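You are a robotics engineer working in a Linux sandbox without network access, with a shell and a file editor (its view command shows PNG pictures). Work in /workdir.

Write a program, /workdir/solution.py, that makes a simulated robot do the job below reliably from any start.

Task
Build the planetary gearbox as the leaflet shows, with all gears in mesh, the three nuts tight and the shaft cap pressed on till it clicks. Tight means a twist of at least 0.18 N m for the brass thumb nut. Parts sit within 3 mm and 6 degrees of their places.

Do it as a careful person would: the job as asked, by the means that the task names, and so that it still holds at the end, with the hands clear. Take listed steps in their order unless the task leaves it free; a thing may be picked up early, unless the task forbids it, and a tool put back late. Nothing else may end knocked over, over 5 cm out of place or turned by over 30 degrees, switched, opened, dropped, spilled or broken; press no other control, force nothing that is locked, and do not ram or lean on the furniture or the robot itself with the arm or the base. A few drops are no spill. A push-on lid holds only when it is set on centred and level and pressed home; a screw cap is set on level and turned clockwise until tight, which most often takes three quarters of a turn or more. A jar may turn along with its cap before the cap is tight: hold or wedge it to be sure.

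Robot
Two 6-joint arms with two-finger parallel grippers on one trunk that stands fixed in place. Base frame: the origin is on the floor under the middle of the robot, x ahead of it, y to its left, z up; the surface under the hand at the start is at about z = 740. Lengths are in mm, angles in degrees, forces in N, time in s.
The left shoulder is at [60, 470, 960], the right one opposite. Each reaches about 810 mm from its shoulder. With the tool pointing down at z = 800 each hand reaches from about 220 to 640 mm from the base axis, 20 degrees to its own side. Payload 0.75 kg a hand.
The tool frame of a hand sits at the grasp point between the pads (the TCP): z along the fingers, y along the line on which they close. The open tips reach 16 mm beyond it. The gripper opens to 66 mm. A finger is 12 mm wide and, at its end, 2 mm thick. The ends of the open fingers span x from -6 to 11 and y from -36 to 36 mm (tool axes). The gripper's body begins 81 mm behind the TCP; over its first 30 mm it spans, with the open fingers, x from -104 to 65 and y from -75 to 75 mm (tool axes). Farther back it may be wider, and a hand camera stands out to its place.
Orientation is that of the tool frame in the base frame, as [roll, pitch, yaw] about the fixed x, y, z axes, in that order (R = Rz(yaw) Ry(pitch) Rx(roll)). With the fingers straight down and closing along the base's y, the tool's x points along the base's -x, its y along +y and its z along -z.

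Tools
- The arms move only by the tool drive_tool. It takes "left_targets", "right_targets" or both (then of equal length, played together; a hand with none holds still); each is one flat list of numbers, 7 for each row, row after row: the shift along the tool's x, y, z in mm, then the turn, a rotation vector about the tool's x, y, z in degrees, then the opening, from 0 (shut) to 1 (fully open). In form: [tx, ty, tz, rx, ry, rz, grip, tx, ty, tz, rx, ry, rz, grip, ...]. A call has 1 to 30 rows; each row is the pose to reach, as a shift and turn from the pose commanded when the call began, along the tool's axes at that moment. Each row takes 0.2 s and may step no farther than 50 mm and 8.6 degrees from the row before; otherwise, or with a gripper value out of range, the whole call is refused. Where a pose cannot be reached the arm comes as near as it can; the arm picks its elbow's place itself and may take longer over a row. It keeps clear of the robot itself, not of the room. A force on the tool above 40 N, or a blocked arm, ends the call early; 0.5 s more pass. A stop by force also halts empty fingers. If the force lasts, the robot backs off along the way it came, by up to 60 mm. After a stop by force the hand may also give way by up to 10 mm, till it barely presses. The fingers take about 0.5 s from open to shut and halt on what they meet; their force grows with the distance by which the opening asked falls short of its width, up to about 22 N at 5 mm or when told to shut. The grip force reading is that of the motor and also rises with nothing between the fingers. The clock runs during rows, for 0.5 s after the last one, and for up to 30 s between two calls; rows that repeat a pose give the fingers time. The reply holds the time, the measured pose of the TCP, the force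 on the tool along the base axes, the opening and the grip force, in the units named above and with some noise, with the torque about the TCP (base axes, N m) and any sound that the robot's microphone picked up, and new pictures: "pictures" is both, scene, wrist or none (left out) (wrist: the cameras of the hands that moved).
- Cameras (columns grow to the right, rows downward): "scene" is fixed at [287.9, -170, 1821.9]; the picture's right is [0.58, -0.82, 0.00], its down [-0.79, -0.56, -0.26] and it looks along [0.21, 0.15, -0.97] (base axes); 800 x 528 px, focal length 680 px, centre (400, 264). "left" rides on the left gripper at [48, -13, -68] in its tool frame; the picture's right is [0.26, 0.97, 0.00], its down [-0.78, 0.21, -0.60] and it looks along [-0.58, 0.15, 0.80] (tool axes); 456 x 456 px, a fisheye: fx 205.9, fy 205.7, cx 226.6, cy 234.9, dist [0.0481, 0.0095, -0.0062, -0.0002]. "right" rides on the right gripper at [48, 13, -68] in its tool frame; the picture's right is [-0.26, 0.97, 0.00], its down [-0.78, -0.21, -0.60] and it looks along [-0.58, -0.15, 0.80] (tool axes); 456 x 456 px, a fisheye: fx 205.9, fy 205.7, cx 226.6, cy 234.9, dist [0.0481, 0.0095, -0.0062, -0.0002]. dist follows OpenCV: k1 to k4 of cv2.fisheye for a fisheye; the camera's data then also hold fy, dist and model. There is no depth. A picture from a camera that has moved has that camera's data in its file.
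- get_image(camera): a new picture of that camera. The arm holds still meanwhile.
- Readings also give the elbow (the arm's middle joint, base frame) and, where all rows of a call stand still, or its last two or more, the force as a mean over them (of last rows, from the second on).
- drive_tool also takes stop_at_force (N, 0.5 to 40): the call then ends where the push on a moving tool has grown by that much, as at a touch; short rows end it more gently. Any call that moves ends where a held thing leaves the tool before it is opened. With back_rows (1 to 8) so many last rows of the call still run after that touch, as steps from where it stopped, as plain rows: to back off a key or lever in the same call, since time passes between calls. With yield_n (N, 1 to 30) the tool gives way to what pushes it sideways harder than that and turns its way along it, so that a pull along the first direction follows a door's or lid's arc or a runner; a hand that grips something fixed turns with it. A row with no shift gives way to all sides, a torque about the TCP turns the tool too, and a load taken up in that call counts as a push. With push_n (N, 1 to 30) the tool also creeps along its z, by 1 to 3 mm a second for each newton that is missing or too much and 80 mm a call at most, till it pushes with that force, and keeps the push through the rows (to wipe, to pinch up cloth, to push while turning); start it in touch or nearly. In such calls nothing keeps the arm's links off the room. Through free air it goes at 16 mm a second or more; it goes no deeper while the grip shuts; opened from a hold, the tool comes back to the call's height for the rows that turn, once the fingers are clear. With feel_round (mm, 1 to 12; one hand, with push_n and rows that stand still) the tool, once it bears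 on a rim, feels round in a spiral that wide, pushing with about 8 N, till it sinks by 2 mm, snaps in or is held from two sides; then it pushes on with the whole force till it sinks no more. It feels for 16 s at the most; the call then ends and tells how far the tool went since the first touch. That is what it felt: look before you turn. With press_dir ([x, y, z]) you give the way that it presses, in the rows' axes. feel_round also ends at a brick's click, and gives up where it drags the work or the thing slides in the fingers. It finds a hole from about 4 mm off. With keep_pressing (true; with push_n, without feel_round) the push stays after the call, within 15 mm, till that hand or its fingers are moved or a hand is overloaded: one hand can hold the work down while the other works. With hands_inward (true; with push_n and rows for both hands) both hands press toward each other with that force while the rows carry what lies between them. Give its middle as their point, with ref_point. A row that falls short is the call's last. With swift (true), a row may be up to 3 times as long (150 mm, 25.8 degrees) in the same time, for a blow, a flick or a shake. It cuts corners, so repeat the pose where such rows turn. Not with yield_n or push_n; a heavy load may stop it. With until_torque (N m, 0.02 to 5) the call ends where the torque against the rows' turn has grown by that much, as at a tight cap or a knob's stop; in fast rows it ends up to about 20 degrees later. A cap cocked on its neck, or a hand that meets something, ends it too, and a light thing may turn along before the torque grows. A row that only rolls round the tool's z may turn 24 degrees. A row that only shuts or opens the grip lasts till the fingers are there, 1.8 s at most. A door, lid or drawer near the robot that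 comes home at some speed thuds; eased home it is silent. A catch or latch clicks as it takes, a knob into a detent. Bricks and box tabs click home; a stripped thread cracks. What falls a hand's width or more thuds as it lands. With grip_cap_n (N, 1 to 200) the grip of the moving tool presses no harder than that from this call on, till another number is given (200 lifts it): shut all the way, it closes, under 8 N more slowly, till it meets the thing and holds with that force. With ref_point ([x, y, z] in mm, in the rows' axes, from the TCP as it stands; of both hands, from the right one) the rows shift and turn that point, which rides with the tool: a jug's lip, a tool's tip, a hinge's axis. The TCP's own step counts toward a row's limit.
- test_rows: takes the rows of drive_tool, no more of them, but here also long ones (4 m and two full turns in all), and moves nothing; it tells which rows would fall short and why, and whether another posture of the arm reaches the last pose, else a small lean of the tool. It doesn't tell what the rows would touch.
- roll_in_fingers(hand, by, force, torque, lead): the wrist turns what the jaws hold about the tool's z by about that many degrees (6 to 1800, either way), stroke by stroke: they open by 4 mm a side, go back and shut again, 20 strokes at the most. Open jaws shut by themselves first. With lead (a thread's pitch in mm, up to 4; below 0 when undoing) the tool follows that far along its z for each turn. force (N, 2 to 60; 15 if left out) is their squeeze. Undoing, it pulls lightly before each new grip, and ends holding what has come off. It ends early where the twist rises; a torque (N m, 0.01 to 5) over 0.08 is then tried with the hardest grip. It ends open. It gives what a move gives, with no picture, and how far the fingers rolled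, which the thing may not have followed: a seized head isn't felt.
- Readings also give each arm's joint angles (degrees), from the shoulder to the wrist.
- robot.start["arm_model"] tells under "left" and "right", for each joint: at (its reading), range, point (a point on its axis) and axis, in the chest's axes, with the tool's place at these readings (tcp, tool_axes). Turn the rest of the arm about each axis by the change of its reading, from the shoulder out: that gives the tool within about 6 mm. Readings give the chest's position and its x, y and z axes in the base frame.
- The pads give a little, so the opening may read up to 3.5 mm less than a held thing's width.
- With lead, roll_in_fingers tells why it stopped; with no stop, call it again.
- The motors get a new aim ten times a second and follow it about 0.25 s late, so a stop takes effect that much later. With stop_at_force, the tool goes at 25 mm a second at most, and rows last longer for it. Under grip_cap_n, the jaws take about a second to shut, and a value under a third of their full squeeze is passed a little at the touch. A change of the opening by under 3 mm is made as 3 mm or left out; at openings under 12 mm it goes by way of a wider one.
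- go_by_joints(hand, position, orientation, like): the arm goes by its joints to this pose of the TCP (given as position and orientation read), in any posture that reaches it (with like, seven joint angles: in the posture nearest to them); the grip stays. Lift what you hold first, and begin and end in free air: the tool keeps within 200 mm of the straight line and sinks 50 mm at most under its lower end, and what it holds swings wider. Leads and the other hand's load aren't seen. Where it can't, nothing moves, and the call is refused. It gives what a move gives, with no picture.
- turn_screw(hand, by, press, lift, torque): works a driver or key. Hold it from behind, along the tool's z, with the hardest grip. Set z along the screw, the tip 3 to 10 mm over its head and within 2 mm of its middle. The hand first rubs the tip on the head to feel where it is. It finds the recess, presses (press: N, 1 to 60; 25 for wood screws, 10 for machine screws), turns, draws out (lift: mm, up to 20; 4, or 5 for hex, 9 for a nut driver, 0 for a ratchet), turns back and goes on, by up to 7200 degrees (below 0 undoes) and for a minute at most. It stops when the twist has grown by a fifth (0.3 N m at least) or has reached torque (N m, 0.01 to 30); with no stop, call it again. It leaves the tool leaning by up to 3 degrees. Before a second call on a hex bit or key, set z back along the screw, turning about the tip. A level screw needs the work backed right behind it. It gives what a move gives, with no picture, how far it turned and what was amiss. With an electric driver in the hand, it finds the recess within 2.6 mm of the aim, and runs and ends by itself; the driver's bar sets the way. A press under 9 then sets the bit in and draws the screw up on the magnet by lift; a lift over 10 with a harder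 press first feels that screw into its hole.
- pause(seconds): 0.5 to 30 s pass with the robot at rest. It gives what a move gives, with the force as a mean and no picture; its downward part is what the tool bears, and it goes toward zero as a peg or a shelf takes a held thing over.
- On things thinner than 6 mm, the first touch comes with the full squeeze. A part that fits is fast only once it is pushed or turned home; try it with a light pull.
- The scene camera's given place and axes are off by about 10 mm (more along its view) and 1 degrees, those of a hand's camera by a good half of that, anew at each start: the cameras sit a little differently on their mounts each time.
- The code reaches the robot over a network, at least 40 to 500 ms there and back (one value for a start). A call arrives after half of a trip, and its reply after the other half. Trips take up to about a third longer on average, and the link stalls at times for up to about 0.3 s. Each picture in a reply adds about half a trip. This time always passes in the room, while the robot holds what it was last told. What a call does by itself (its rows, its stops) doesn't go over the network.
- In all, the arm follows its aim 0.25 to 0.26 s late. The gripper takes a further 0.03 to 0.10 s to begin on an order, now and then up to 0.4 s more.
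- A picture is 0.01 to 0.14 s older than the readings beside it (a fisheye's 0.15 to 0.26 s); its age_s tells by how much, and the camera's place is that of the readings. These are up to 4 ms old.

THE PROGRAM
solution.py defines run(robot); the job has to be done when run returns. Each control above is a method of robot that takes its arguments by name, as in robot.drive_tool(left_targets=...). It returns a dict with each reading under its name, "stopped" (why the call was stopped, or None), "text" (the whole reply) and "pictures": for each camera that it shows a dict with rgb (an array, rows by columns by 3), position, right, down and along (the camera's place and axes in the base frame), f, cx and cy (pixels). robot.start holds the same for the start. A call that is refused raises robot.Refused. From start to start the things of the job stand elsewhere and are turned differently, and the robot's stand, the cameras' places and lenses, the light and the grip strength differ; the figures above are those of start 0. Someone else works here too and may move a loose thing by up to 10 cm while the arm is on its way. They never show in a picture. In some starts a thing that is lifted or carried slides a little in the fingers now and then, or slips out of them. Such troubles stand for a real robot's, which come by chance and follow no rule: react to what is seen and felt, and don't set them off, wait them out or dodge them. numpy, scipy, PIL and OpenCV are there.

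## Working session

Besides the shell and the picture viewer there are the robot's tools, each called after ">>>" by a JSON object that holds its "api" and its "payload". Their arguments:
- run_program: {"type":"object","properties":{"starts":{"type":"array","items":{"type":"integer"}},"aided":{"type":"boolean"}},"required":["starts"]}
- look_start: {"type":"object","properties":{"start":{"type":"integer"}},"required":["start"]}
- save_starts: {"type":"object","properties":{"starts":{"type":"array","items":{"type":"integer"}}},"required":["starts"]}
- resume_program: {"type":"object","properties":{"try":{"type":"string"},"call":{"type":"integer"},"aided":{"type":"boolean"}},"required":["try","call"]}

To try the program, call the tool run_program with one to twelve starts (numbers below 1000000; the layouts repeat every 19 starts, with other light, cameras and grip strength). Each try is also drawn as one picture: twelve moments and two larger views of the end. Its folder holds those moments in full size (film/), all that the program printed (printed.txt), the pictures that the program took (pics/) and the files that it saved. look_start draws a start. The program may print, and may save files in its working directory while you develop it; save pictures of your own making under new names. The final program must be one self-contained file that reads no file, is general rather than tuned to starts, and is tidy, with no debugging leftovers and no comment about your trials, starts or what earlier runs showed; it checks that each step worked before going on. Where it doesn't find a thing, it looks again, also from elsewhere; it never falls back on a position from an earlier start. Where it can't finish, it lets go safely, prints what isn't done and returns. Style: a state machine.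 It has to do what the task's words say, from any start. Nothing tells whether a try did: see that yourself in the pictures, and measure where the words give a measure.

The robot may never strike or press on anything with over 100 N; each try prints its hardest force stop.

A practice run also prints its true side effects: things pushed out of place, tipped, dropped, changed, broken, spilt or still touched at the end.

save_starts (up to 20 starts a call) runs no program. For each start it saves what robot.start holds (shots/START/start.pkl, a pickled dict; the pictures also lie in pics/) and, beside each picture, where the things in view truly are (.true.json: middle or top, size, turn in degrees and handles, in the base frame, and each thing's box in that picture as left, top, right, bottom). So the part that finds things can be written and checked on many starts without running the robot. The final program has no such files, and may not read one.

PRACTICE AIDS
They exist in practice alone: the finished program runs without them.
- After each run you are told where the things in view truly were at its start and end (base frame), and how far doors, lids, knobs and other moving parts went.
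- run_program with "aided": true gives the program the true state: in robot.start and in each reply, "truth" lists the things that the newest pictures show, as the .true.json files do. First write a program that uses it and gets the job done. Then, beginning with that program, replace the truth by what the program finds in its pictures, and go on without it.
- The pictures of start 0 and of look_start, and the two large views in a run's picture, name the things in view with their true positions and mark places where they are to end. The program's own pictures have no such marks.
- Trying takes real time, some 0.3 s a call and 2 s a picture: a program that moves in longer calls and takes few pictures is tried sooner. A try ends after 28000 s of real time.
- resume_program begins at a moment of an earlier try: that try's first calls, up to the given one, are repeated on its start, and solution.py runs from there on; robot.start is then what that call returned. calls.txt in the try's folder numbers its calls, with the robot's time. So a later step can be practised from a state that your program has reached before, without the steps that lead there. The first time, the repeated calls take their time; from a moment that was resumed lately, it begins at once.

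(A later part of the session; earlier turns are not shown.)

```bash
cd /workdir; cat src/a_geom.py src/b_vision.py
```

```text
import collections
import functools

import cv2
import numpy as np
from scipy import ndimage
from scipy.spatial import ConvexHull
from scipy.spatial.distance import cdist
from scipy.spatial.transform import Rotation

# --------------------------------------------------------------------------------------
# Poses (4 x 4 matrices, mm and degrees) and the kinematics of an arm
# --------------------------------------------------------------------------------------
UP = np.array([0.0, 0.0, 1.0])
UPPER_ARM = np.array([59.55, 0.0, 300.0])
FOREARM = 300.0
WRIST_TO_TCP = 199.75
JOINT_LOW = np.array([-170.0, -100.0, 16.0, -170.0, 7.0, -172.0])
JOINT_HIGH = np.array([170.0, 72.0, 170.0, 170.0, 122.0, 172.0])


def turn(vector):
    """The rotation matrix of a rotation vector."""
    return cv2.Rodrigues(np.radians(np.asarray(vector, float)))[0]


def turn_of(matrix):
    """The rotation vector of a rotation matrix."""
    return Rotation.from_matrix(matrix[:3, :3]).as_rotvec(degrees=True)


def about_z(angle):
    c, s = np.cos(np.radians(angle)), np.sin(np.radians(angle))
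    return np.array([[c, -s, 0.0], [s, c, 0.0], [0.0, 0.0, 1.0]])


def about_y(angle):
    c, s = np.cos(np.radians(angle)), np.sin(np.radians(angle))
    return np.array([[c, 0.0, s], [0.0, 1.0, 0.0], [-s, 0.0, c]])


def pose(place=(0, 0, 0), axes=None):
    result = np.eye(4)
    result[:3, 3] = place
    if axes is not None:
        result[:3, :3] = axes
    return result


def inverse(frame):
    return pose(-frame[:3, :3].T @ frame[:3, 3], frame[:3, :3].T)


def apply(frame, points):
    return np.asarray(points, float) @ frame[:3, :3].T + frame[:3, 3]


def nudged(frame, twist):
    """The frame turned about its origin by twist[:3] and shifted by twist[3:]."""
    return pose(frame[:3, 3] + twist[3:], turn(twist[:3]) @ frame[:3, :3])


def twist_between(first, second):
    return np.r_[turn_of(second[:3, :3] @ first[:3, :3].T), second[:3, 3] - first[:3, 3]]


def shifted(frame, shift):
    return pose(frame[:3, 3] + shift, frame[:3, :3])


def raised(frame, height):
    return shifted(frame, height * UP)


def spun(frame, angle):
    """The frame turned about its own z."""
    return frame @ pose(axes=about_z(angle))


def wrap(angle, period=360.0):
    return (angle + period / 2) % period - period / 2


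def length(vector):
    return float(np.linalg.norm(vector))


def unit(vector):
    return vector / (np.linalg.norm(vector, axis=-1, keepdims=True) + 1e-12)


def heading(vector):
    return float(np.degrees(np.arctan2(vector[1], vector[0])))


def toward(angle):
    """Level unit vectors with these headings."""
    angle = np.radians(angle)
    return np.stack([np.cos(angle), np.sin(angle), np.zeros_like(angle)], -1)


def levelled(frame):
    """The frame stood upright."""
    return pose(frame[:3, 3], turn(unit(np.cross(frame[:3, 2], UP)) * lean_of(frame)) @ frame[:3, :3])


def yaw_of(frame):
    return heading(levelled(frame)[:, 0])


def lean_of(frame):
    return float(np.degrees(np.arccos(np.clip(frame[2, 2], -1, 1))))


def tool_axes(azimuth, lean, camera_up=True):
    """Fingers leaning from straight down toward the azimuth, closing along a level line."""
    return about_z(azimuth) @ about_y(180 - lean) @ about_z(180 * camera_up)


def forward(joints):
    """The tool's pose, seen from the shoulder."""
    upper = about_z(joints[0]) @ about_y(joints[1])
    fore = upper @ about_y(joints[2])
    tool = fore @ about_z(joints[3]) @ about_y(joints[4]) @ about_z(joints[5])
    return pose(upper @ UPPER_ARM + FOREARM * fore[:, 2] + WRIST_TO_TCP * tool[:, 2], tool)


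def backward(tool):
    """The joints for tool poses seen from the shoulder; a straight elbow where it is too far."""
    x, y, z = np.moveaxis(tool[..., :3, 3] - WRIST_TO_TCP * tool[..., :3, 2], -1, 0)
    upper, crook = length(UPPER_ARM), np.arctan2(UPPER_ARM[0], UPPER_ARM[2])
    bend = np.arccos(np.clip((x * x + y * y + z * z - upper ** 2 - FOREARM ** 2) / (2 * upper * FOREARM), -1, 1))
    waist = np.arctan2(y, x)
    shoulder = np.arctan2(np.hypot(x, y), z) - np.arctan2(FOREARM * np.sin(bend), upper + FOREARM * np.cos(bend)) - crook
    pitch = (shoulder + bend + crook)[..., None]
    out = np.cos(waist)[..., None] * tool[..., 0, :3] + np.sin(waist)[..., None] * tool[..., 1, :3]
    aside = np.cos(waist)[..., None] * tool[..., 1, :3] - np.sin(waist)[..., None] * tool[..., 0, :3]
    across = np.cos(pitch) * out - np.sin(pitch) * tool[..., 2, :3]
    along = np.sin(pitch) * out + np.cos(pitch) * tool[..., 2, :3]
    return np.degrees(np.stack([waist, shoulder, bend + crook, np.arctan2(aside[..., 2], across[..., 2]),
                                np.arccos(np.clip(along[..., 2], -1, 1)), np.arctan2(along[..., 1], -along[..., 0])], -1))


def joint_room(joints):
    """How far the joints stay inside their ranges (below 0: outside)."""
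    return np.minimum(joints - JOINT_LOW, JOINT_HIGH - joints).min(-1)


def jacobian(joints, point=(0, 0, 0)):
    """Turn (degrees) and shift of a point of the tool per degree of each joint, seen from the shoulder."""
    upper = about_z(joints[0]) @ about_y(joints[1])
    fore = upper @ about_y(joints[2])
    tool = forward(joints)
    elbow = upper @ UPPER_ARM
    wrist = elbow + FOREARM * fore[:, 2]
    axes = np.array([UP, upper[:, 1], upper[:, 1], fore[:, 2], fore @ about_z(joints[3])[:, 1], tool[:3, 2]])
    arms = apply(tool, point) - np.array([0 * UP, 0 * UP, elbow, wrist, wrist, wrist])
    return np.vstack([axes.T, np.radians(np.cross(axes, arms)).T])


# --------------------------------------------------------------------------------------
# Pictures of a hand camera, and fitting the edges of a known shape to them
# --------------------------------------------------------------------------------------
FIELD_OF_VIEW = 62.0
FINGER_BODY = np.array([(-2, 0, 16), (8, 0, 16), (-2, 2, 16), (8, 2, 16), (18, 25, -36), (24, 31, -46),
                        (27, 31, -54), (29, 6, -50), (18, 5, -36), (-27, 6.7, -50), (-27, 28, -50),
                        (-34, 8, -72), (-34, 30, -72), (28, 8, -66), (28, 30, -66)], float)
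FINGER_FACES = ConvexHull(FINGER_BODY).equations
BAR = (10.0, -71.3)
HUES = {"light": (0.33, 0.34, 0.33), "teal": (-1.0, 0.5, 0.5), "yellow": (0.5, 0.5, -1.3), "red": (1.0, -1.0, 0.0),
        "blue": (-0.7, -0.3, 1.0), "green": (-0.7, 1.0, -0.3), "white": (0.0, 0.0, 1.0), "steel": (-0.9, 0.0, 1.4)}


class Lens:
    """A fisheye lens."""

    def __init__(self, picture):
        self.focal = np.array([picture["f"], picture["fy"]])
        self.centre = np.array([picture["cx"], picture["cy"]])
        self.dist = picture["dist"]
        rows, columns = np.indices(picture["rgb"].shape[:2])
        self.field = self.rays(np.dstack([columns, rows])).astype(np.float32)
        self.inside = self.field[..., 2] > np.cos(np.radians(FIELD_OF_VIEW))
        self.inside[:3] = self.inside[-3:] = self.inside[:, :3] = self.inside[:, -3:] = False

    def stretch(self, angle):
        square, k = angle * angle, self.dist
        return 1 + square * (k[0] + square * (k[1] + square * (k[2] + square * k[3])))

    def project(self, points):
        aside = np.hypot(points[..., 0], points[..., 1]) + 1e-9
        angle = np.minimum(np.arctan2(aside, points[..., 2]), 1.7)
        return (angle * self.stretch(angle) / aside)[..., None] * points[..., :2] * self.focal + self.centre

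    def rays(self, pixels):
        flat = (pixels - self.centre) / self.focal
        angle = bent = np.linalg.norm(flat, axis=-1, keepdims=True) + 1e-9
        for _ in range(6):
            angle = bent / self.stretch(angle)
        return np.concatenate([np.sin(angle) * flat / bent, np.cos(angle)], -1)


def sample(image, pixels, smooth=True):
    """The image's values at these pixels, which may have any shape."""
    flat = pixels.reshape(-1, 2).astype(np.float32)
    padded = np.resize(flat, (len(flat) // 1024 + 1, 1024, 2)) if len(flat) else np.zeros((1, 1, 2), np.float32)
    values = cv2.remap(image, padded, None, cv2.INTER_LINEAR if smooth else cv2.INTER_NEAREST)
    return values.reshape(-1, *image.shape[2:])[:len(flat)].reshape(pixels.shape[:-1] + image.shape[2:])


class Shot:
    """A picture with the joints and the opening at that moment, and where its camera was."""

    def __init__(self, rgb, lens, joints, gap):
        self.rgb, self.lens, self.joints, self.gap = rgb.astype(np.float32), lens, joints, gap
        self.camera = self.mount = self.free = None
        self.planes = {}

    def locate(self, camera, mount):
        """Set the camera's pose in the room and on the tool, and mask the fingers."""
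        self.camera, self.mount = camera, mount
        rays = self.lens.field @ np.float32(mount[:3, :3].T)
        hidden = np.uint8(~self.lens.inside | (rays[..., 2] * (mount[0, 3] - BAR[0]) < -rays[..., 0] * (BAR[1] - mount[2, 3])))
        for side in (-1, 1):
            body = apply(inverse(mount), (FINGER_BODY + (0, self.gap / 2, 0)) * (1, side, 1))
            along = np.linspace(0, 1, 12)[:, None, None, None]
            pixels = self.lens.project((body[:, None] * along + body[None] * (1 - along)).reshape(-1, 3))
            cv2.fillConvexPoly(hidden, cv2.convexHull(np.int32(np.round(pixels))), 1)
        self.free = ndimage.distance_transform_edt(hidden == 0).astype(np.float32)

    @property
    def tool(self):
        return self.camera @ inverse(self.mount)

    @property
    def eye(self):
        return self.camera[:3, 3]

    def plane(self, hue):
        if hue not in self.planes:
            self.planes[hue] = self.rgb @ np.float32(HUES[hue])
        return self.planes[hue]

    def tint(self):
        """Log red and blue against green, and a share of log green, less those of the worktop."""
        red, green, blue = np.moveaxis(np.log(self.rgb + 8), -1, 0)
        tint = np.dstack([red - green, blue - green, 0.3 * green])
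        worktop = (self.free > 3) & (tint[..., 1] < -0.12) & (abs(tint[..., 0] - 0.15) < 0.17)
        return tint - np.median(tint[worktop] if worktop.any() else tint[self.lens.inside], axis=0)

    def pixels(self, points):
        return self.lens.project((points - self.eye) @ self.camera[:3, :3])

    def sees(self, points, margin=2.0):
        return sample(self.free, self.pixels(np.asarray(points, float))) > margin

    def sees_between_fingers(self, points):
        """Which points of a held part no finger stands in front of."""
        ends = np.vstack([self.mount[:3, 3], apply(inverse(self.tool), points)])
        seen = sample(np.uint8(self.lens.inside), self.pixels(points), False) > 0
        for side in (-1, 1):
            outside = (ends * (1, side, 1) - (0, self.gap / 2 + 0.3, 0)) @ FINGER_FACES[:, :3].T + FINGER_FACES[:, 3]
            fall = outside[1:] - outside[0]
            crossing = outside[1:] / np.where(abs(fall) < 1e-9, 1e-9, fall)
            seen &= np.where(fall > 0, crossing, 0).max(1).clip(0) >= np.where(fall < 0, crossing, 1).min(1)
        return seen

    def on_level(self, pixels, height):
        """Where the rays through these pixels meet a level plane."""
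        rays = self.lens.rays(np.asarray(pixels, float)) @ self.camera[:3, :3].T
        return self.eye + rays * (height - self.eye[2]) / np.minimum(rays[..., 2:], -0.02)


def level_grid(middle, reach, step):
    """Points of a level square; rows run along y, columns along x."""
    line = np.arange(-reach, reach + step / 2, step)
    return np.dstack([*np.meshgrid(line, line), np.zeros((len(line), len(line)))]) + middle


def hidden_by(drums, eye, points):
    """Which points the upright drums (x, y, low, high, radius) hide from the eye."""
    if not len(drums):
        return np.zeros(len(points), bool)
    drums, way = np.asarray(drums, float), (eye - points)[:, None]
    rise = np.where(abs(way[..., 2]) < 1e-6, 1e-6, way[..., 2])
    ends = [(drums[:, k] + inset - points[:, 2:]) / rise for k, inset in ((2, 0.3), (3, -0.3))]
    first, last = np.maximum(np.minimum(*ends), 0), np.minimum(np.maximum(*ends), 1)
    offset = points[:, None, :2] - drums[:, :2]
    nearest = np.clip(-(offset * way[..., :2]).sum(-1) / ((way[..., :2] ** 2).sum(-1) + 1e-9), first, last)
    apart = np.linalg.norm(offset + nearest[..., None] * way[..., :2], axis=-1)
    return ((first < last) & (apart < drums[:, 4] - 0.3)).any(1)


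class Shape:
    """The edges of a thing in its own frame.

    An edge point holds: place (3), direction (3), outward (3), the drop to the lower rim that
    makes the outline on the near side, the step (1: brighter inside, -1: darker, 0: either)
    and the hue in which it shows.
    """

    def __init__(self):
        self.points = np.zeros((0, 12))
        self.walls, self.solids, self.bulk = [], [], []

    def add(self, places, directions, outward, step, hue="light", drop=0.0):
        tail = np.tile([drop, step, list(HUES).index(hue)], (len(places), 1))
        self.points = np.vstack([self.points, np.hstack([places, np.broadcast_to(directions, places.shape),
                                                         np.broadcast_to(outward, places.shape), tail])])
        return self

    def rim(self, middle, radius, step, hue="light", drop=0.0, arc=(0, 360), spacing=1.2):
        count = int(np.clip(np.radians(arc[1] - arc[0]) * radius / spacing, 6, 160))
        angles = arc[0] + (arc[1] - arc[0]) * (np.arange(count) + 0.5) / count
        return self.add(middle + radius * toward(angles), toward(angles + 90), toward(angles), step, hue, drop)

    def line(self, start, end, outward, step, hue="light", drop=0.0, spacing=1.5):
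        start, end = np.array(start, float), np.array(end, float)
        along = np.linspace(0, 1, max(2, int(length(end - start) / spacing)))[:, None]
        return self.add(start + along * (end - start), unit(end - start), np.array(outward, float), step, hue, drop)

    def wall(self, middle, radius, drop, step, hue="light"):
        """The two straight outlines of an upright drum whose top is at the middle."""
        self.walls.append((np.array(middle, float), radius, drop, step, hue))
        return self

    def solid(self, middle, radius, drop):
        self.solids.append((middle[0], middle[1], middle[2] - drop, middle[2], radius))
        return self

    def bulge(self, middles, radius):
        """Drums with their tops at these middles, which the gripper has to keep clear of."""
        self.bulk += [(*middle, radius) for middle in np.atleast_2d(middles)]
        return self

    def join(self, other, frame):
        """Add the edges of another shape that is placed in this one's frame."""
        points = other.points.copy()
        points[:, :9] = (points[:, :9].reshape(-1, 3) @ frame[:3, :3].T).reshape(-1, 9)
        points[:, :3] += frame[:3, 3]
        self.points = np.vstack([self.points, points])
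        return self

    def seen_from(self, eye):
        """The edge points that show from this place."""
        view = Shape()
        way, drop = eye - self.points[:, :3], self.points[:, 9]
        near = (way * self.points[:, 6:9]).sum(1) > 0
        lower = self.points[(drop > 0) & (near != (way[:, 2] < -drop))]
        lower[:, 2] -= lower[:, 9]
        view.points = np.vstack([self.points[(drop == 0) | (near != (way[:, 2] > 0))], lower])
        for middle, radius, drop, step, hue in self.walls:
            apart = length((eye - middle)[:2])
            if apart > 3 * radius:
                for side in (-1, 1):
                    outward = toward(heading(eye - middle) + side * np.degrees(np.arccos(radius / apart)))
                    top = middle + radius * outward
                    view.line(top - UP, top - (drop - 1) * UP, outward, step, hue)
        return view.points[~hidden_by(self.solids, eye, view.points[:, :3])]


def edge_profiles(shot, edges, frame, reach):
    """Pixels and normals of the edges, and the steepness of the picture across each of them.

    The frame leads from the edges' own axes to those of the camera.
    """
    places = apply(frame, edges[:, :3])
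    pixels = shot.lens.project(places)
    along = unit(shot.lens.project(places + 0.1 * edges[:, 3:6] @ frame[:3, :3].T) - pixels)
    normals = along[:, ::-1] * (1, -1)
    outward = shot.lens.project(places + 0.1 * edges[:, 6:9] @ frame[:3, :3].T) - pixels
    normals = normals * np.where((outward * normals).sum(1) < 0, -1, 1)[:, None]
    across = np.arange(-reach - 3, reach + 3.1, 0.5)
    spots = (pixels[:, None, None] + across[:, None, None] * normals[:, None, None]
             + np.array([-0.7, 0.7])[:, None] * along[:, None, None])
    values = np.zeros(spots.shape[:2], np.float32)
    for index in np.unique(edges[:, 11]):
        chosen = edges[:, 11] == index
        values[chosen] = sample(shot.plane(list(HUES)[int(index)]), spots[chosen]).mean(-1)
    slope = -2 * ndimage.gaussian_filter1d(values, 1.6, axis=1, order=1)[:, 5:-5]
    return pixels, normals, np.where(edges[:, 10:11] == 0, abs(slope), slope * edges[:, 10:11])


def match_edges(shot, edges, frame, reach):
    """For each edge point: the pixel where it truly shows, the normal there, and a weight."""
    pixels, normals, slope = edge_profiles(shot, edges, frame, reach)
    across = (np.arange(slope.shape[1]) - (slope.shape[1] - 1) / 2) / 2
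    before, here, after = slope[:, :-2], slope[:, 1:-1], slope[:, 2:]
    merit = np.where((here >= before) & (here > after), here, 0) * np.exp(-(across[1:-1] / reach) ** 2)
    best = np.arange(len(edges)), merit.argmax(1)
    bend = np.minimum(before[best] - 2 * here[best] + after[best], -1e-6)
    shift = across[1:-1][best[1]] + np.clip((before[best] - after[best]) / (4 * bend), -0.3, 0.3)
    weights = np.where(merit[best] > 0, np.clip((here[best] - 1.0) / 8.0, 0, 1), 0)
    return pixels + shift[:, None] * normals, normals, weights


def edge_equations(shot, edges, frame, reach):
    """Rows that tie a twist of the edges' frame (in its own axes) to how far each edge is off."""
    found, normals, weights = match_edges(shot, edges, frame, reach)
    places = apply(frame, edges[:, :3])
    pixels = shot.lens.project(places)
    slopes = np.stack([((shot.lens.project(places + 0.05 * frame[:3, k]) - pixels) * normals).sum(1) / 0.05
                       for k in range(3)], 1)
    return np.hstack([np.radians(np.cross(edges[:, :3], slopes)), slopes]), ((found - pixels) * normals).sum(1), weights


class Fit:
    """A fitted pose, what the edges tell of its twist, and the share of the edges that matched."""

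    def __init__(self, frame, information, share, count):
        self.frame, self.information, self.share, self.count = frame, information, share, count


def own_twist(first, second):
    """The twist from one frame to another in the axes of the first."""
    return twist_between(np.eye(4), inverse(first) @ second)


def fit_edges(views, frame, spread, reaches, expected=None):
    """Move the frame till its edges lie on those of the pictures.

    views(frame) lists (shot, camera pose, edges); spread says how far each part of the
    twist may be from the expected frame; reaches says how many pixels to search, round by round.
    """
    expected = frame if expected is None else expected
    prior = np.diag(1.0 / np.square(spread))
    fit = Fit(frame, np.zeros((6, 6)), 0.0, 0)
    for reach in reaches:
        parts = [edge_equations(shot, edges, inverse(camera) @ fit.frame, reach)
                 for shot, camera, edges in views(fit.frame) if len(edges)]
        if not parts:
            return Fit(fit.frame, np.zeros((6, 6)), 0.0, 0)
        rows, misses, weights = (np.concatenate(column) for column in zip(*parts))
        twist, pull = np.zeros(6), prior @ own_twist(fit.frame, expected)
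        for width in (reach, reach / 2, max(reach / 4, 0.5), max(reach / 5, 0.4)):
            trusted = weights / (1 + ((misses - rows @ twist) / width) ** 2) ** 2
            information = (rows * trusted[:, None]).T @ rows
            twist = np.linalg.solve(information + prior, rows.T @ (trusted * misses) + pull)
        matched = (weights > 0.1) & (abs(misses - rows @ twist) < 0.8)
        fit = Fit(fit.frame @ nudged(np.eye(4), twist), information, float(matched.mean()), int(matched.sum()))
    return fit


def edges_in_view(shot, shape, frame, others=()):
    """The edges of a placed shape that neither the fingers nor the other drums hide."""
    edges = shape.seen_from(apply(inverse(frame), shot.eye))
    places = apply(frame, edges[:, :3])
    seen = shot.sees(places, 3.5)
    near = np.linalg.norm(places - shot.tool[:3, 3], axis=1) < 26
    if near.any():
        seen[near] = shot.sees_between_fingers(places[near])
    return edges[seen & ~hidden_by(others, shot.eye, places)]


def fit_shape(shots, shape, frame, spread, reaches=(4, 2.5, 1.5, 1.5), others=(), expected=None):
    return fit_edges(lambda now: [(shot, shot.camera, edges_in_view(shot, shape, now, others)) for shot in shots],
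                     frame, spread, reaches, expected)


def edge_strength(shot, shape, frame, others=()):
    """How well the picture bears out the shape's edges at this very pose."""
    edges = edges_in_view(shot, shape, frame, others)
    if len(edges) < 8:
        return 0.0
    return float(np.clip(edge_profiles(shot, edges, inverse(shot.camera) @ frame, 1)[2].max(1), -8, 12).mean())


def finger_edges(gap, eye):
    """The edges of both fingers in the tool frame that stand out against the room."""
    shape = Shape()
    for side in (-1, 1):
        def at(x, y, z):
            return x, side * (y + gap / 2), z
        if side * eye[1] < gap / 2 - 6:
            shape.line(at(-3.0, 0.15, 13.4), at(-25.1, 6.33, -46.7), (-1, 0, 0), -1, spacing=2.7)
        shape.line(at(0.2, -0.12, 16), at(5.8, -0.12, 16), (0, 0, 1), -1, spacing=0.9)
        shape.line(at(8.18, 3.16, 13.4), at(16.8, 22.67, -30.8), (0.5, side, 0), -1, spacing=2.0)
    return shape.points


def fit_mount(shots, given):
    """Where the camera truly sits on the tool, from the fingers in pictures with several openings."""
    steps = np.arange(-24, 25, 2.0)
    shifts = np.stack(np.meshgrid(steps, steps, steps), -1).reshape(-1, 3)
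    score = np.zeros(len(shifts))
    for shot in shots:
        edges = finger_edges(shot.gap, given[:3, 3])[::3]
        normals = edge_profiles(shot, edges, inverse(given), 1)[1]
        pixels = shot.lens.project((edges[:, :3] - given[:3, 3] - shifts[:, None]) @ given[:3, :3])
        soft = np.log(cv2.GaussianBlur(shot.plane("light"), (0, 0), 2) + 10)
        score += (sample(soft, pixels + 4 * normals) - sample(soft, pixels - 4 * normals)).mean(1)
    mount = shifted(given, shifts[score.argmax()])

    def views(tool):
        result = []
        for shot in shots:
            edges = finger_edges(shot.gap, (inverse(tool) @ mount)[:3, 3])
            pixels = shot.lens.project(apply(inverse(mount) @ tool, edges[:, :3]))
            result.append((shot, mount, edges[sample(np.uint8(shot.lens.inside), pixels, False) > 0]))
        return result
    fit = fit_edges(views, np.eye(4), (0.7, 0.7, 0.7, 10, 10, 10), (6, 4, 3, 2, 2))
    fit.frame = inverse(fit.frame) @ mount
    return fit
```

```bash
cd /workdir; cat src/c_parts.py
```

```text
# --------------------------------------------------------------------------------------
# The kit. The base's frame lies in the middle of the top of its disc, x toward a socket.
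# --------------------------------------------------------------------------------------
ORIGIN = np.zeros(3)
DISC_LEVEL = 756.5
BOARD, TABLE = -8.5, -16.5
DISC_RADIUS = 87.1
SOCKET_TOP, POST_TOP, STUD_TOP, LEDGE_TOP, POCKET_TOP = 12.9, 33.2, 53.1, 11.0, 9.3
SOCKETS = 36.0 * toward(np.array([0.0, 120.0, 240.0]))
POSTS = 75.1 * toward(np.array([60.0, 180.0, 300.0]))


def base_shape(outline=True, sockets=(0, 1, 2), pocket=True, ledges=True, posts=True):
    shape = Shape().bulge(ORIGIN, DISC_RADIUS).bulge(SOCKETS + 15 * UP, 8).bulge(POCKET_TOP * UP, 15)
    shape.bulge(POSTS + POST_TOP * UP, 8).bulge(POSTS + STUD_TOP * UP, 3).bulge(0.83 * POSTS + 15 * UP, 10)
    if outline:
        shape.rim(np.zeros(3), DISC_RADIUS, -1, drop=-BOARD)
    for index, socket in enumerate(SOCKETS + SOCKET_TOP * UP):
        shape.solid(socket, 7.5, SOCKET_TOP)
        if index in sockets:
            shape.rim(socket, 4.1, -1).rim(socket, 7.8, 1, spacing=2.5)
    if pocket:
        shape.rim(POCKET_TOP * UP, 14.6, 1, spacing=3).rim(POCKET_TOP * UP, 11.8, -1, spacing=3)
    for post in POSTS:
        shape.solid(post + POST_TOP * UP, 7.8, POST_TOP).solid(post + STUD_TOP * UP, 3.0, STUD_TOP)
        if posts:
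            shape.wall(post + POST_TOP * UP, 7.8, POST_TOP - LEDGE_TOP, -1)
            shape.rim(post + POST_TOP * UP, 7.8, 0, spacing=2).rim(post + STUD_TOP * UP, 2.3, 1, "white")
        if ledges:
            out, aside = unit(post), np.cross(UP, unit(post))
            front = 55.5 * out + LEDGE_TOP * UP
            shape.line(front - 6 * aside, front + 6 * aside, -out, 1)
    return shape


def find_disc(shot, level):
    """The middle of the dark disc as a picture of a roughly known camera shows it, or None."""
    grid = level_grid(shot.on_level(shot.lens.centre, level), 400, 4.0)
    pixels = shot.pixels(grid)
    valid = np.float32((sample(shot.free, pixels) > 3) & (np.linalg.norm(grid - shot.eye, axis=-1) < 600))
    shade = np.log(sample(cv2.GaussianBlur(shot.plane("light"), (0, 0), 1.0), pixels) + 15) * valid
    offsets = level_grid(np.zeros(3), 128, 4.0)
    apart = np.linalg.norm(offsets, axis=-1)
    sector = (np.arctan2(offsets[..., 1], offsets[..., 0]) % (2 * np.pi) * 8 / (2 * np.pi)).astype(int)

    def mean(area):
        kernel = np.float32(area) / area.sum()
        seen = cv2.filter2D(valid, -1, kernel, borderType=cv2.BORDER_CONSTANT)
        total = cv2.filter2D(shade, -1, kernel, borderType=cv2.BORDER_CONSTANT)
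        return np.where(seen > 0.4, total / np.maximum(seen, 0.1), np.nan)
    best = 0.25, None, None
    for scale in (0.88, 1.0, 1.14):
        radius = scale * DISC_RADIUS
        steps = np.array([mean((sector == k) & (apart > radius + 3) & (apart < radius + 22))
                          - mean((sector == k) & (apart < radius - 3) & (apart > radius - 30)) for k in range(8)])
        score = np.sort(np.where(np.isnan(steps), 0.1, steps), axis=0)[:5].mean(0)
        if score.max() > best[0]:
            best = score.max(), grid[np.unravel_index(score.argmax(), score.shape)], scale
    return None if best[1] is None else shot.eye + (best[1] - shot.eye) / best[2]


def find_base(shot, level):
    """The base's pose in a picture of a roughly known camera, or None."""
    middle = find_disc(shot, level)
    if middle is None:
        return None
    outline, details, angles, fits = base_shape(True, (), False, False, False), base_shape(False), np.arange(-60, 60, 3.0), []
    for tilt in (ORIGIN, *4.5 * toward(np.arange(0.0, 360.0, 60.0))):
        disc = fit_shape([shot], outline, pose(middle, turn(tilt)), (0.3, 0.3, 0.01, 30, 30, 30), (10, 8, 5, 3, 2)).frame
        best = angles[np.argmax([edge_strength(shot, details, spun(disc, angle)) for angle in angles])]
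        fits.append(fit_shape([shot], BASE_SHAPE, spun(disc, best), (4, 4, 4, 30, 30, 30), (4, 3, 2.5, 2, 1.5, 1.5)))
        if fits[-1].share > 0.72:
            break
    fit = max(fits, key=lambda fit: fit.count)
    return fit if fit.share > 0.45 and fit.count > 100 else None


def add_teeth(shape, count, flank, hue, inward=False):
    """The flanks (radius, half thickness) of the teeth on a top face; one tooth points along x."""
    flank = np.array(flank, float)
    for angle in np.arange(count) * 360.0 / count:
        out, aside = toward(angle), toward(angle + 90)
        for side in (-1, 1):
            corners = flank[:, :1] * out + side * flank[:, 1:] * aside
            shape.add((corners[1:] + corners[:-1]) / 2, unit(np.diff(corners, axis=0)), side * aside, 1, hue)
        if not inward:
            gap = toward(angle + 180 / count)
            shape.add(np.array([GEAR_ROOT * gap]), np.cross(UP, gap), gap, 1, hue)
    return shape


GEAR_ROOT = 15.6
GEAR_FLANK = ((16.4, 1.65), (17.6, 1.5), (18.6, 1.15), (19.6, 0.65))
RING_FLANK = ((52.6, 0.7), (54.0, 1.25), (55.4, 1.9))
CRANK_ARM = 40.0


def dowel_shape():
    return Shape().rim(ORIGIN, 3.1, 1, "steel", spacing=0.6).solid(ORIGIN, 4.0, 30).bulge(ORIGIN, 4.0)


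def bearing_shape():
    seal = -0.9 * UP
    shape = Shape().rim(seal, 9.5, 1, "blue").rim(seal, 6.0, -1, "blue")
    return shape.rim(seal, 9.5, -1).rim(seal, 6.0, 1).solid(seal, 11.0, 6).bulge(ORIGIN, 11.0)


def planet_shape():
    shape = add_teeth(Shape(), 18, GEAR_FLANK, "teal").rim(ORIGIN, 4.2, -1, "teal")
    return shape.solid(ORIGIN, 17.0, 14).bulge(ORIGIN, 20.0)


def sun_shape():
    shape = add_teeth(Shape(), 18, GEAR_FLANK, "yellow").solid(ORIGIN, 17.0, 14).solid(31 * UP, 7.0, 31)
    shape.rim(39 * UP, 3.1, 1, "steel", spacing=0.8).solid(39 * UP, 4.0, 8)
    return shape.bulge(ORIGIN, 20.0).bulge(31 * UP, 7.0).bulge(39 * UP, 4.0)


def ring_shape():
    shape = add_teeth(Shape(), 54, RING_FLANK, "red", True).rim(ORIGIN, 64.0, 1, "red", drop=14)
    for middle in 58.2 * toward(np.arange(0.0, 360.0, 7.5)):
        shape.solid(middle, 5.6, 14).bulge(middle, 6.0)
    return shape


def cover_shape():
    shape = Shape().rim(ORIGIN, 7.6, -1, "white")
    for angle in (0.0, 120.0, 240.0):
        out, aside = toward(angle), toward(angle + 90)
        shape.rim(ORIGIN, 17.0, 1, "white", arc=(angle + 34, angle + 86))
        shape.rim(75 * out, 11.0, 1, "white", arc=(angle - 125, angle + 125)).rim(75 * out, 4.3, -1, "white")
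        for along, radius in ((0, 17.0), (22, 8.0), (31, 8.0), (40, 8.0), (49, 8.0), (58, 8.0), (75, 11.0)):
            shape.solid(along * out, radius, 10).bulge(along * out, radius)
        for side in (-1, 1):
            shape.line(18 * out + side * 8 * aside, 63 * out + side * 8 * aside, side * aside, 1, "white", spacing=2.5)
    return shape


def nut_shape():
    shape = Shape().rim(ORIGIN, 13.0, 1, "yellow", drop=8.7).rim(ORIGIN, 3.35, -1, spacing=0.8)
    return shape.solid(ORIGIN, 13.0, 9).bulge(ORIGIN, 13.0)


def crank_shape():
    shape = Shape().rim(ORIGIN, 13.0, 1, "green", drop=8, arc=(35, 325)).bulge(ORIGIN, 13.0)
    for angle in np.arange(0.0, 360.0, 60.0):
        out, aside = toward(angle), toward(angle + 90)
        shape.line(6.1 * out - 2.4 * aside, 6.1 * out + 2.4 * aside, out, -1, "green", spacing=1.1)
    for side in (-1, 1):
        shape.line((15, 7 * side, 0), (31, 7 * side, 0), (0, side, 0), 1, "green", drop=8)
    handle = np.array([CRANK_ARM, 0.0, 26.0])
    shape.rim(handle, 6.9, -1, drop=25).wall(handle, 6.9, 20, -1).solid(handle, 6.9, 26)
    return shape.bulge(handle, 7.0).bulge([(18, 0, 0), (28, 0, 0)], 7.0)


def cap_shape():
    shape = Shape().rim(ORIGIN, 9.2, 1, "red", drop=14, spacing=1.0).wall(ORIGIN, 9.2, 14, 1, "red")
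    return shape.rim(-15 * UP, 4.2, -1, spacing=0.8).solid(ORIGIN, 9.2, 15).bulge(ORIGIN, 9.5)


CORNER = np.array([-2.0, 0.0, 16.0])
LEANS = (22, 28, 33, 37, 41, 44, 47, 50)
ALL_ROUND = np.arange(0.0, 360.0, 5.0)


class Hold:
    """The tool's pose in the frame of a part, with the corner of the fingers a little beyond a point of it."""

    def __init__(self, point, azimuth, lean, width, cost=0.0, beyond=1.0):
        self.point, self.azimuth, self.lean, self.width, self.cost = np.array(point, float), azimuth, lean, width, cost
        axes = tool_axes(azimuth, lean)
        self.tool = pose(self.point + beyond * toward(azimuth) - axes @ CORNER, axes)


def holds(point, width, azimuths=ALL_ROUND, leans=LEANS, cost=lambda azimuth: 0.0, beyond=1.0):
    return [Hold(point, azimuth, lean, width, cost(azimuth), beyond) for azimuth in azimuths for lean in leans]


class Kind:
    """A sort of part: how far it reaches below its frame, and after what turn it looks the same (0: any)."""

    def __init__(self, name, shape, depth, period, ways):
        self.name, self.shape, self.depth, self.period, self.holds = name, shape, depth, period, ways
        self.tools = np.array([hold.tool for hold in ways])
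        bulk = np.array(shape.bulk)
        self.radius = float((np.hypot(bulk[:, 0], bulk[:, 1]) + bulk[:, 3]).max())
        self.outline = np.vstack([(x, y, level) + radius * toward(ALL_ROUND[::9])
                                  for x, y, top, radius in bulk for level in (top, -depth)])


BASE_SHAPE = base_shape()
DOWEL = Kind("dowel", dowel_shape(), 30, 0, holds(-14 * UP, 8))
BEARING = Kind("bearing", bearing_shape(), 7, 0, holds(-2.7 * UP, 22))
SUN = Kind("sun gear", sun_shape(), 22, 20, holds(5 * UP, 14))
PLANET = Kind("planet gear", planet_shape(), 14, 20, holds(-9 * UP, 39.5, cost=lambda azimuth: abs(wrap(azimuth, 20)) / 8))
RING = Kind("ring gear", ring_shape(), 14, 360 / 54, [hold for angle in np.arange(0.5, 54) * 360 / 54
                                                      for hold in holds(58.2 * toward(angle) - 7 * UP, 12, (angle - 90, angle + 90))])
COVER = Kind("cover", cover_shape(), 10, 120, [hold for angle in (0.0, 120.0, 240.0)
                                               for hold in holds(32 * toward(angle) - 6 * UP, 16, (angle, angle + 180))])
NUT = Kind("nut", nut_shape(), 14, 0, holds(-6.5 * UP, 26))
CRANK = Kind("crank", crank_shape(), 8.5, 360, holds(-5.5 * UP, 26, ALL_ROUND[abs(wrap(ALL_ROUND, 180)) < 42])
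             + holds((CRANK_ARM, 0, 12), 14, cost=lambda azimuth: 3.0))
CAP = Kind("cap", cap_shape(), 15, 0, holds(-6 * UP, 19) + holds(-11 * UP, 19, leans=(75, 90, 105), beyond=4.0))


class Seat:
    """A place for a part: the height of its frame there, and the rises above that at which it
    meets the rim, has gone in far enough to find its own way, and is let go."""

    def __init__(self, kind, place, top, rim, entered, free, roll=2.5):
        self.kind, self.place, self.top, self.rim, self.entered, self.free, self.roll = kind, place, top, rim, entered, free, roll


SEATS = ([Seat(DOWEL, socket, 31.8, 12.0, 7.0, 2.0) for socket in SOCKETS]
         + [Seat(BEARING, ORIGIN, 12.0, 4.3, 3.2, 1.8)] + [Seat(BEARING, socket, 20.8, 18.3, 9.0, 3.0) for socket in SOCKETS]
         + [Seat(SUN, ORIGIN, 27.2, 6.0, 3.3, 1.5)] + [Seat(PLANET, socket, 27.0, 14.0, 7.0, 2.5) for socket in SOCKETS]
         + [Seat(RING, ORIGIN, 26.0, 15.0, 6.0, 2.5, 0.6), Seat(COVER, ORIGIN, 43.2, 20.0, 4.5, 1.5, 0.6)]
         + [Seat(NUT, post, 63.3, 3.9, 2.0, 0.2) for post in POSTS]
         + [Seat(CRANK, ORIGIN, 55.0, 19.5, 5.0, 1.5), Seat(CAP, ORIGIN, 73.0, 8.0, 3.5, 0.3)])


class Part:
    def __init__(self, kind, frame):
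        self.kind, self.frame, self.seat = kind, frame, None

    @property
    def place(self):
        return self.frame[:3, 3]

    @property
    def middle(self):
        return apply(self.frame, -self.kind.depth / 2 * UP)

    @property
    def drums(self):
        if lean_of(self.frame) < 55:
            return placed_bulk(self.kind.shape, self.frame)
        along = apply(self.frame, np.linspace(-0.25, -0.75, 4)[:, None] * self.kind.depth * UP)
        return np.c_[along + self.kind.radius * UP, np.full(4, self.kind.radius)]


def placed_bulk(shape, frame):
    """The drums (x, y, top, radius) that a placed shape fills."""
    bulk = np.array(shape.bulk)
    middles = apply(frame, bulk[:, :3])
    return np.c_[middles[:, :2], middles[:, 2] + bulk[:, 3] * np.sin(np.radians(lean_of(frame))), bulk[:, 3]]


def placed_solids(shape, frame):
    """The drums (x, y, low, high, radius) with which a placed shape hides what lies behind it."""
    return [(*apply(frame, (x, y, high))[:2], frame[2, 3] + low, frame[2, 3] + high, radius)
            for x, y, low, high, radius in shape.solids]
```

```bash
cd /workdir; cat src/d_arm.py
```

```text
# --------------------------------------------------------------------------------------
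# One arm: its true geometry, its moves and its camera
# --------------------------------------------------------------------------------------
FULL_GAP = 66.0
STILL = np.array([0.015, 0.03, 0.03, 0.08, 0.05, 0.15])
STIFFNESS = np.array([1.4, 4.3, 2.8, 0.45, 1.7, 0.15])
CROSSING_LEVEL, CROSSING_ROOM = 28.0, 13.0
NO_LOAD = np.zeros((0, 3))
NO_DRUMS = np.zeros((0, 4))


class Trouble(Exception):
    """A move was stopped, or something is not as the step needs it."""


@functools.lru_cache(None)
def gripper_points(gap):
    """Points on the fingers, then on the underside of the gripper's body, in the tool frame."""
    sections = np.array([(-2, 8, 0, 2, 16), (-22, 18, 5, 25, -36), (-27, 28, 6, 31, -50), (-34, 28, 8, 30, -72)], float)
    depths = np.r_[16:-36:-3.5, -36:-73:-6]
    points = []
    for low, high, inner, outer, z in zip(*(np.interp(-depths, -sections[:, 4], column) for column in sections.T)):
        for x, y in ((low, inner), (low, (inner + outer) / 2), (low, outer), ((low + high) / 2, outer), (high, inner), (high, outer)):
            points += [(x, y + gap / 2, z), (x, -y - gap / 2, z)]
    body = [(x, y, z) for x, z in ((-104, -96), (-92, -90), (-78, -84), (-60, -81), (-45, -81), (-96, -112), (-86, -128))
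            for y in (-22, -11, 0, 11, 22)]
    body += [(x, y, -81) for x in (-30, 10) for y in range(-75, 76, 10)] + [(65, y, -81) for y in (-30, -15, 0, 15, 30)]
    return np.array(points, float), np.array(body, float)


def clearance(points, drums):
    """How near the points come to drums (x, y, top, radius) that stand on the table."""
    low, high = points.min(0), points.max(0)
    near = (drums[:, 2] > low[2] - 40) & (np.maximum(low[:2] - drums[:, :2], drums[:, :2] - high[:2]).max(1) < drums[:, 3] + 40)
    if not near.any():
        return 40.0
    drums = drums[near]
    aside = np.hypot(points[:, :1] - drums[:, 0], points[:, 1:2] - drums[:, 1]) - drums[:, 3]
    above = points[:, 2:] - drums[:, 2]
    return float(np.where((aside > 0) & (above > 0), np.hypot(aside, above), np.maximum(aside, above)).min())


def camera_pose(picture):
    axes = np.array([picture["right"], picture["down"], picture["along"]]).T
    return pose(picture["position"], Rotation.from_matrix(axes).as_matrix())


def shoulder_load(joints):
    """The arm's weight on its shoulder joint, in units of the upper arm's."""
    return np.sin(np.radians(joints[1] + 11)) + 0.85 * np.sin(np.radians(joints[1] + joints[2])) + 0.1


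def play_at(joints):
    """How far friction keeps each joint behind its aim."""
    return np.array([0.22, 0.13 + 0.38 * abs(shoulder_load(joints)), 0.55, 0.13, 0.12, 0.26])


def command_for(aim):
    """The pose to command, so that the arm sags to this aim of its joints."""
    return forward(aim - (0, 0.8 * shoulder_load(aim), 0.6, 0, 0.15, 0))


def row_count(first, second):
    """How many rows it takes from one set of joint angles to another."""
    step = twist_between(forward(first), forward(second))
    return max(length(step[:3]) / 8.0, length(step[3:]) / 47.0, abs(second - first).max() / 14.0)


def still_owed(owed, sent, sunk):
    """How far an arm has been sent down without sinking; below 0 while its play is not used up."""
    return max(owed + sent - sunk, 0.0 if sunk > 1.2 else -np.inf)


def ahead_of(tool):
    """The level direction in which the fingers point."""
    return unit(tool[:3, 2] * (1, 1, 0))


class Hand:
    """Poses are true ones in the frame of the work; joints are as they are read.

    A joint lags behind its aim by its play. slack is the reading less the aim.
    """

    def __init__(self, robot, side):
        self.robot, self.side = robot, side
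        self.sign = 1 if side == "left" else -1
        self.given_shoulder = pose((60.0, 470.0 * self.sign, 960.0))
        self.shoulder, self.offsets = self.given_shoulder, np.zeros(6)
        self.slack, self.opening = np.zeros(6), FULL_GAP
        self.reply = self.joints = self.partner = self.fingers = None
        self.read(robot.start)
        picture = robot.start["pictures"][side]
        self.lens = Lens(picture)
        self.given_mount = self.mount = inverse(self.tool) @ camera_pose(picture)
        self.sightings, self.heard = [], ""

    def read(self, reply):
        self.reply = reply
        axes = Rotation.from_euler("xyz", reply[self.side + "_orientation"], degrees=True).as_matrix()
        self.joints = backward(inverse(self.given_shoulder) @ pose(reply[self.side + "_position"], axes))

    @property
    def aim(self):
        return self.joints - self.slack

    @property
    def tool(self):
        return self.tool_at(self.joints)

    @property
    def gap(self):
        return self.reply[self.side + "_finger_gap"]

    @property
    def lift(self):
        """The upward force on the tool."""
        return self.reply[self.side + "_force"][2]

    @property
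    def twist(self):
        """The torque on the tool about the upright."""
        return self.reply[self.side + "_ft_torque"][2]

    @property
    def idle(self):
        """How far the aim can be lowered before the shoulder follows."""
        return max(0.0, -(self.slack + play_at(self.joints))[1] * jacobian(self.joints)[5, 1] - 2)

    @property
    def side_of_wrist(self):
        return np.sign(self.joints[5])

    def tool_at(self, joints):
        return self.shoulder @ forward(joints + self.offsets)

    def joints_for(self, tool):
        joints = backward(inverse(self.shoulder) @ tool) - self.offsets
        joints[..., 5] = wrap(joints[..., 5])
        return joints

    def strain(self, tools):
        """How ill these poses of the tool suit the arm; infinite where it cannot take them."""
        joints = self.joints_for(tools)
        room = joint_room(joints)
        strain = (np.maximum(45 - joints[..., 2], 0) / 14) ** 2 + (np.maximum(28 - joints[..., 4], 0) / 8) ** 2
        strain += (np.maximum(12 - room, 0) / 4.5) ** 2 + (np.maximum(abs(joints[..., 3]) - 50, 0) / 30) ** 2
        strain += (np.maximum(125 - abs(joints[..., 5]), 0) / 60) ** 2
        return np.where(room > 1.5, strain, np.inf)

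    def bearing_to(self, place):
        """The heading from the shoulder to a place."""
        return heading(np.asarray(place)[:2] - self.shoulder[:2, 3])

    def from_robot(self, place):
        """A place of the robot's base frame in the frame of the work."""
        return apply(self.shoulder @ inverse(self.given_shoulder), place)

    def within_reach(self, tool, bend=24.0, dip=70.0):
        """The pose, drawn toward the shoulder till the elbow is bent and the upper arm clear of its stop."""
        inward = -toward(self.bearing_to(tool[:3, 3]))
        for _ in range(150):
            joints = self.joints_for(tool)
            if joints[1] < dip and joints[2] > bend:
                break
            tool = shifted(tool, 3 * inward)
        return tool

    def view_pose(self, place, height, swing=20.0, lean=35.0):
        """A pose above the place with the camera looking down on it, or as near as the arm gets."""
        axes = tool_axes(self.bearing_to(place) - self.sign * swing, lean)
        return self.within_reach(pose((place[0], place[1], height), axes), 28, 63)

    def park_pose(self):
        place = self.from_robot((390, 450 * self.sign, 1020))
        return self.view_pose(place, place[2], lean=25)

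    # ----- pictures and calibration

    def shot(self, reply=None):
        picture = (reply or self.robot.get_image(camera=self.side))["pictures"][self.side]
        joints = backward(inverse(self.given_shoulder) @ camera_pose(picture) @ inverse(self.given_mount))
        return self.locate(Shot(picture["rgb"], self.lens, joints, self.gap))

    def locate(self, shot):
        shot.locate(self.tool_at(shot.joints) @ self.mount, self.mount)
        return shot

    def learn(self, shot, fit):
        """Refit shoulder, joint offsets and camera mount to all sightings of the base; return the worst miss."""
        spread = np.linalg.inv(fit.information + 1e-4 * np.eye(6)) + np.diag(np.square([0.1] * 3 + [0.4] * 3))
        self.sightings.append((shot.joints, inverse(shot.camera) @ fit.frame, np.linalg.cholesky(np.linalg.inv(spread)).T))
        finger_weight = np.linalg.cholesky(self.fingers.information + np.diag([2.0] * 3 + [0.01] * 3)).T

        def model(change):
            return (nudged(self.shoulder, change[:6]), self.offsets + np.r_[0, change[6:11]],
                    nudged(self.mount, change[11:]))

        def misses(change):
            shoulder, offsets, mount = model(change)
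            seen = [weight @ own_twist(shoulder @ forward(joints + offsets) @ mount @ base, np.eye(4))
                    for joints, base, weight in self.sightings]
            return np.concatenate([miss / np.sqrt(1 + length(miss) / 6) for miss in seen]
                                  + [shoulder[2, :2] / 0.005, [(shoulder[2, 3] + DISC_LEVEL - 960) / 12], offsets / 2.5,
                                     finger_weight @ twist_between(np.eye(4), self.fingers.frame @ inverse(mount))])
        for _ in range(3):
            now = misses(np.zeros(17))
            slopes = np.array([(misses(0.01 * step) - now) / 0.01 for step in np.eye(17)]).T
            self.shoulder, self.offsets, self.mount = model(-np.linalg.solve(slopes.T @ slopes + 1e-4 * np.eye(17),
                                                                             slopes.T @ now))
        return max(length((self.tool_at(joints) @ self.mount @ base)[:2, 3]) for joints, base, _ in self.sightings)

    # ----- moves

    def send(self, aims, look=False, **options):
        """Drive through these aims of the joints. With look, return a picture from the last one."""
        steps = [self.aim]
        rest = 2 if row_count(self.aim, aims[-1]) < 0.5 else 4
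        for aim in list(aims) + [aims[-1]] * rest * look:
            count = row_count(steps[-1], aim) / (3 if options.get("swift") else 1)
            steps += list(np.linspace(steps[-1], aim, int(count) + 2)[1:])
        for first in range(0, len(steps) - 1, 30):
            start, chunk = inverse(command_for(steps[first])), steps[first + 1:first + 31]
            moves = [start @ command_for(aim) for aim in chunk]
            rows = [float(value) for move in moves for value in (*move[:3, 3], *turn_of(move), self.opening / FULL_GAP)]
            if look and first + 31 >= len(steps):
                options["pictures"] = "wrist"
            reply = self.robot.drive_tool(**{self.side + "_targets": rows}, **options)
            for hand, aim in ((self, chunk[-1]), (self.partner, self.partner.aim)):
                hand.read(reply)
                hand.slack = np.zeros(6) if reply["stopped"] else wrap(hand.joints - aim)
            self.heard += " ".join(line for line in reply["text"].split("\n") if line.startswith("heard"))
            if reply["stopped"]:
                raise Trouble(reply["stopped"].split(";")[0])
        return self.shot(self.reply) if look else None

    def move(self, *tools, pace=25.0, look=False):
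        """Go through these poses of the tool in free air, with the play of the joints taken up beforehand."""
        path = [self.joints] + [np.clip(self.joints_for(tool), JOINT_LOW, JOINT_HIGH) for tool in tools]
        aims, lead = [], -self.slack
        for here, goal in zip(path, path[1:]):
            lead = np.where(abs(goal - here) > STILL, np.sign(goal - here) * play_at(goal), lead)
            count = max(row_count(here, goal) * 1.1, length(forward(goal)[:3, 3] - forward(here)[:3, 3]) / pace)
            aims += list(np.linspace(here, goal, int(count) + 2)[1:] + lead)
        shot = self.send(aims, look)
        moved, play = self.joints - path[0], play_at(self.joints)
        nearby = np.where(abs(moved) > 0.6 * play, -np.sign(moved) * play, self.slack)
        self.slack = np.clip(np.where(abs(np.diff(path, axis=0)).sum(0) > 1.5, (self.slack - lead) / 2, nearby), -play, play)
        return shot

    def lifted(self, tool, rise):
        return self.within_reach(raised(tool, rise), 19, 72) if rise else tool

    def is_clear(self, tool, drums, load, slack=0.0):
        placed = apply(tool, np.vstack([*gripper_points(round(self.opening)), load]))
        return placed[:, 2].min() > CROSSING_LEVEL - slack and clearance(placed, drums) > CROSSING_ROOM - slack

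    def rise_to_clear(self, tool, drums, load=NO_LOAD):
        """By how much the gripper and its load must be lifted from this pose to be well clear of all drums."""
        return next((rise for rise in range(0, 200, 6) if self.is_clear(self.lifted(tool, rise), drums, load)), 200)

    def travel(self, goal, drums, load=NO_LOAD, look=False):
        """Rise till the gripper and its load clear all drums, cross over and come down to the goal."""
        tools = self.tool, goal
        rises = [self.rise_to_clear(tool, drums, load) for tool in tools]
        for _ in range(40):
            ends = np.clip(self.joints_for(np.array([self.lifted(*end) for end in zip(tools, rises)])), JOINT_LOW, JOINT_HIGH)
            if all(self.is_clear(self.tool_at(joints), drums, load, 3) for joints in np.linspace(*ends, 2 * int(row_count(*ends)) + 3)):
                break
            rises[int(tools[1][2, 3] + rises[1] < tools[0][2, 3] + rises[0])] += 12
        up, down = ([self.lifted(tool, rise * share) for share in (0, 1 / 3, 2 / 3, 1)] if rise else [tool]
                    for tool, rise in zip(tools, rises))
        return self.move(*up[1:], *down[::-1], pace=40, look=look)

    def peek(self, tool, drums, load=NO_LOAD):
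        """A picture from this pose, or from as far above it as is safe."""
        return self.travel(self.lifted(tool, self.rise_to_clear(tool, drums, load)), drums, load, look=True)

    def sweep(self, tools, opening, look=False, **options):
        """Set the fingers, then swing through these poses, of which the first is about the present one."""
        joints = self.joints_for(np.array(tools))
        self.opening = opening
        aims = joints[1:] + 0.7 * play_at(joints[0]) * np.tanh(np.diff(joints, axis=0) * len(joints) / 1.5)
        return self.send([self.aim, *aims], look, swift=True, **options)

    def steered(self, point, shift, roll=0.0):
        """An aim that shifts a point of the tool: down by the arm, sideways by the wrist, which has little play."""
        axes = self.tool[:3, :3]
        sway = np.radians(np.cross(axes.T, axes @ (point + (0, 0, WRIST_TO_TCP))))
        tilt = np.linalg.solve(sway[:2, :2].T, shift[:2] - roll * sway[2, :2])
        spin = np.r_[tilt, roll]
        aim = forward(self.aim) @ pose(-WRIST_TO_TCP * UP) @ pose(axes=turn(spin)) @ pose(WRIST_TO_TCP * UP)
        return backward(raised(aim, shift[2] - spin @ sway[:, 2]))

    def glide(self, point, shift, roll=0.0):
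        """One small step of a point of the tool."""
        self.send([self.steered(point, shift, roll)])

    def jiggle(self, point, shift, radius, roll, phase):
        """Such a step, with a small circle round its end and a roll to and fro."""
        self.send([self.steered(point, shift + radius * toward(phase + angle), roll * np.sin(np.radians(angle)))
                   for angle in np.arange(60.0, 361.0, 60.0)] + [self.steered(point, shift)])

    def settle(self, point, spot, beyond=0.0):
        """Let a point of the tool down to the spot, and up to so far beyond it till it bears; return how far above the spot it is."""
        owed = -self.idle
        for _ in range(30):
            miss = spot - apply(self.tool, point)
            near = beyond and miss[2] > -2.5
            if miss[2] > beyond - 0.8 or owed > (3 if near else 9):
                break
            down = float(np.clip(-0.55 * miss[2], 1.6, 5.0))
            self.glide(point, np.r_[0.6 * miss[:2] * (owed < 2), -down])
            above = (apply(self.tool, point) - spot)[2]
            owed = still_owed(owed, down, -miss[2] - above)
            if beyond and not near and above < 2.5:
                owed = min(owed, 1.0)
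        return (apply(self.tool, point) - spot)[2]

    def press(self, point, force):
        """Bear straight down with a point of the tool that is in touch."""
        levers = np.degrees(jacobian(self.joints + self.offsets, point)[5]) / 1000
        lead = -force * levers / STIFFNESS
        goal = self.joints + lead + np.sign(lead) * play_at(self.joints) * (abs(lead) > 0.2)
        self.send([(self.aim + goal) / 2, goal, goal])

    def relax(self):
        """Stop pressing."""
        self.send([self.joints - self.slack / 2, self.joints])

    def grip(self, opening, look=False):
        self.opening = float(np.clip(opening, 0, FULL_GAP))
        return self.send([self.aim], look)
```

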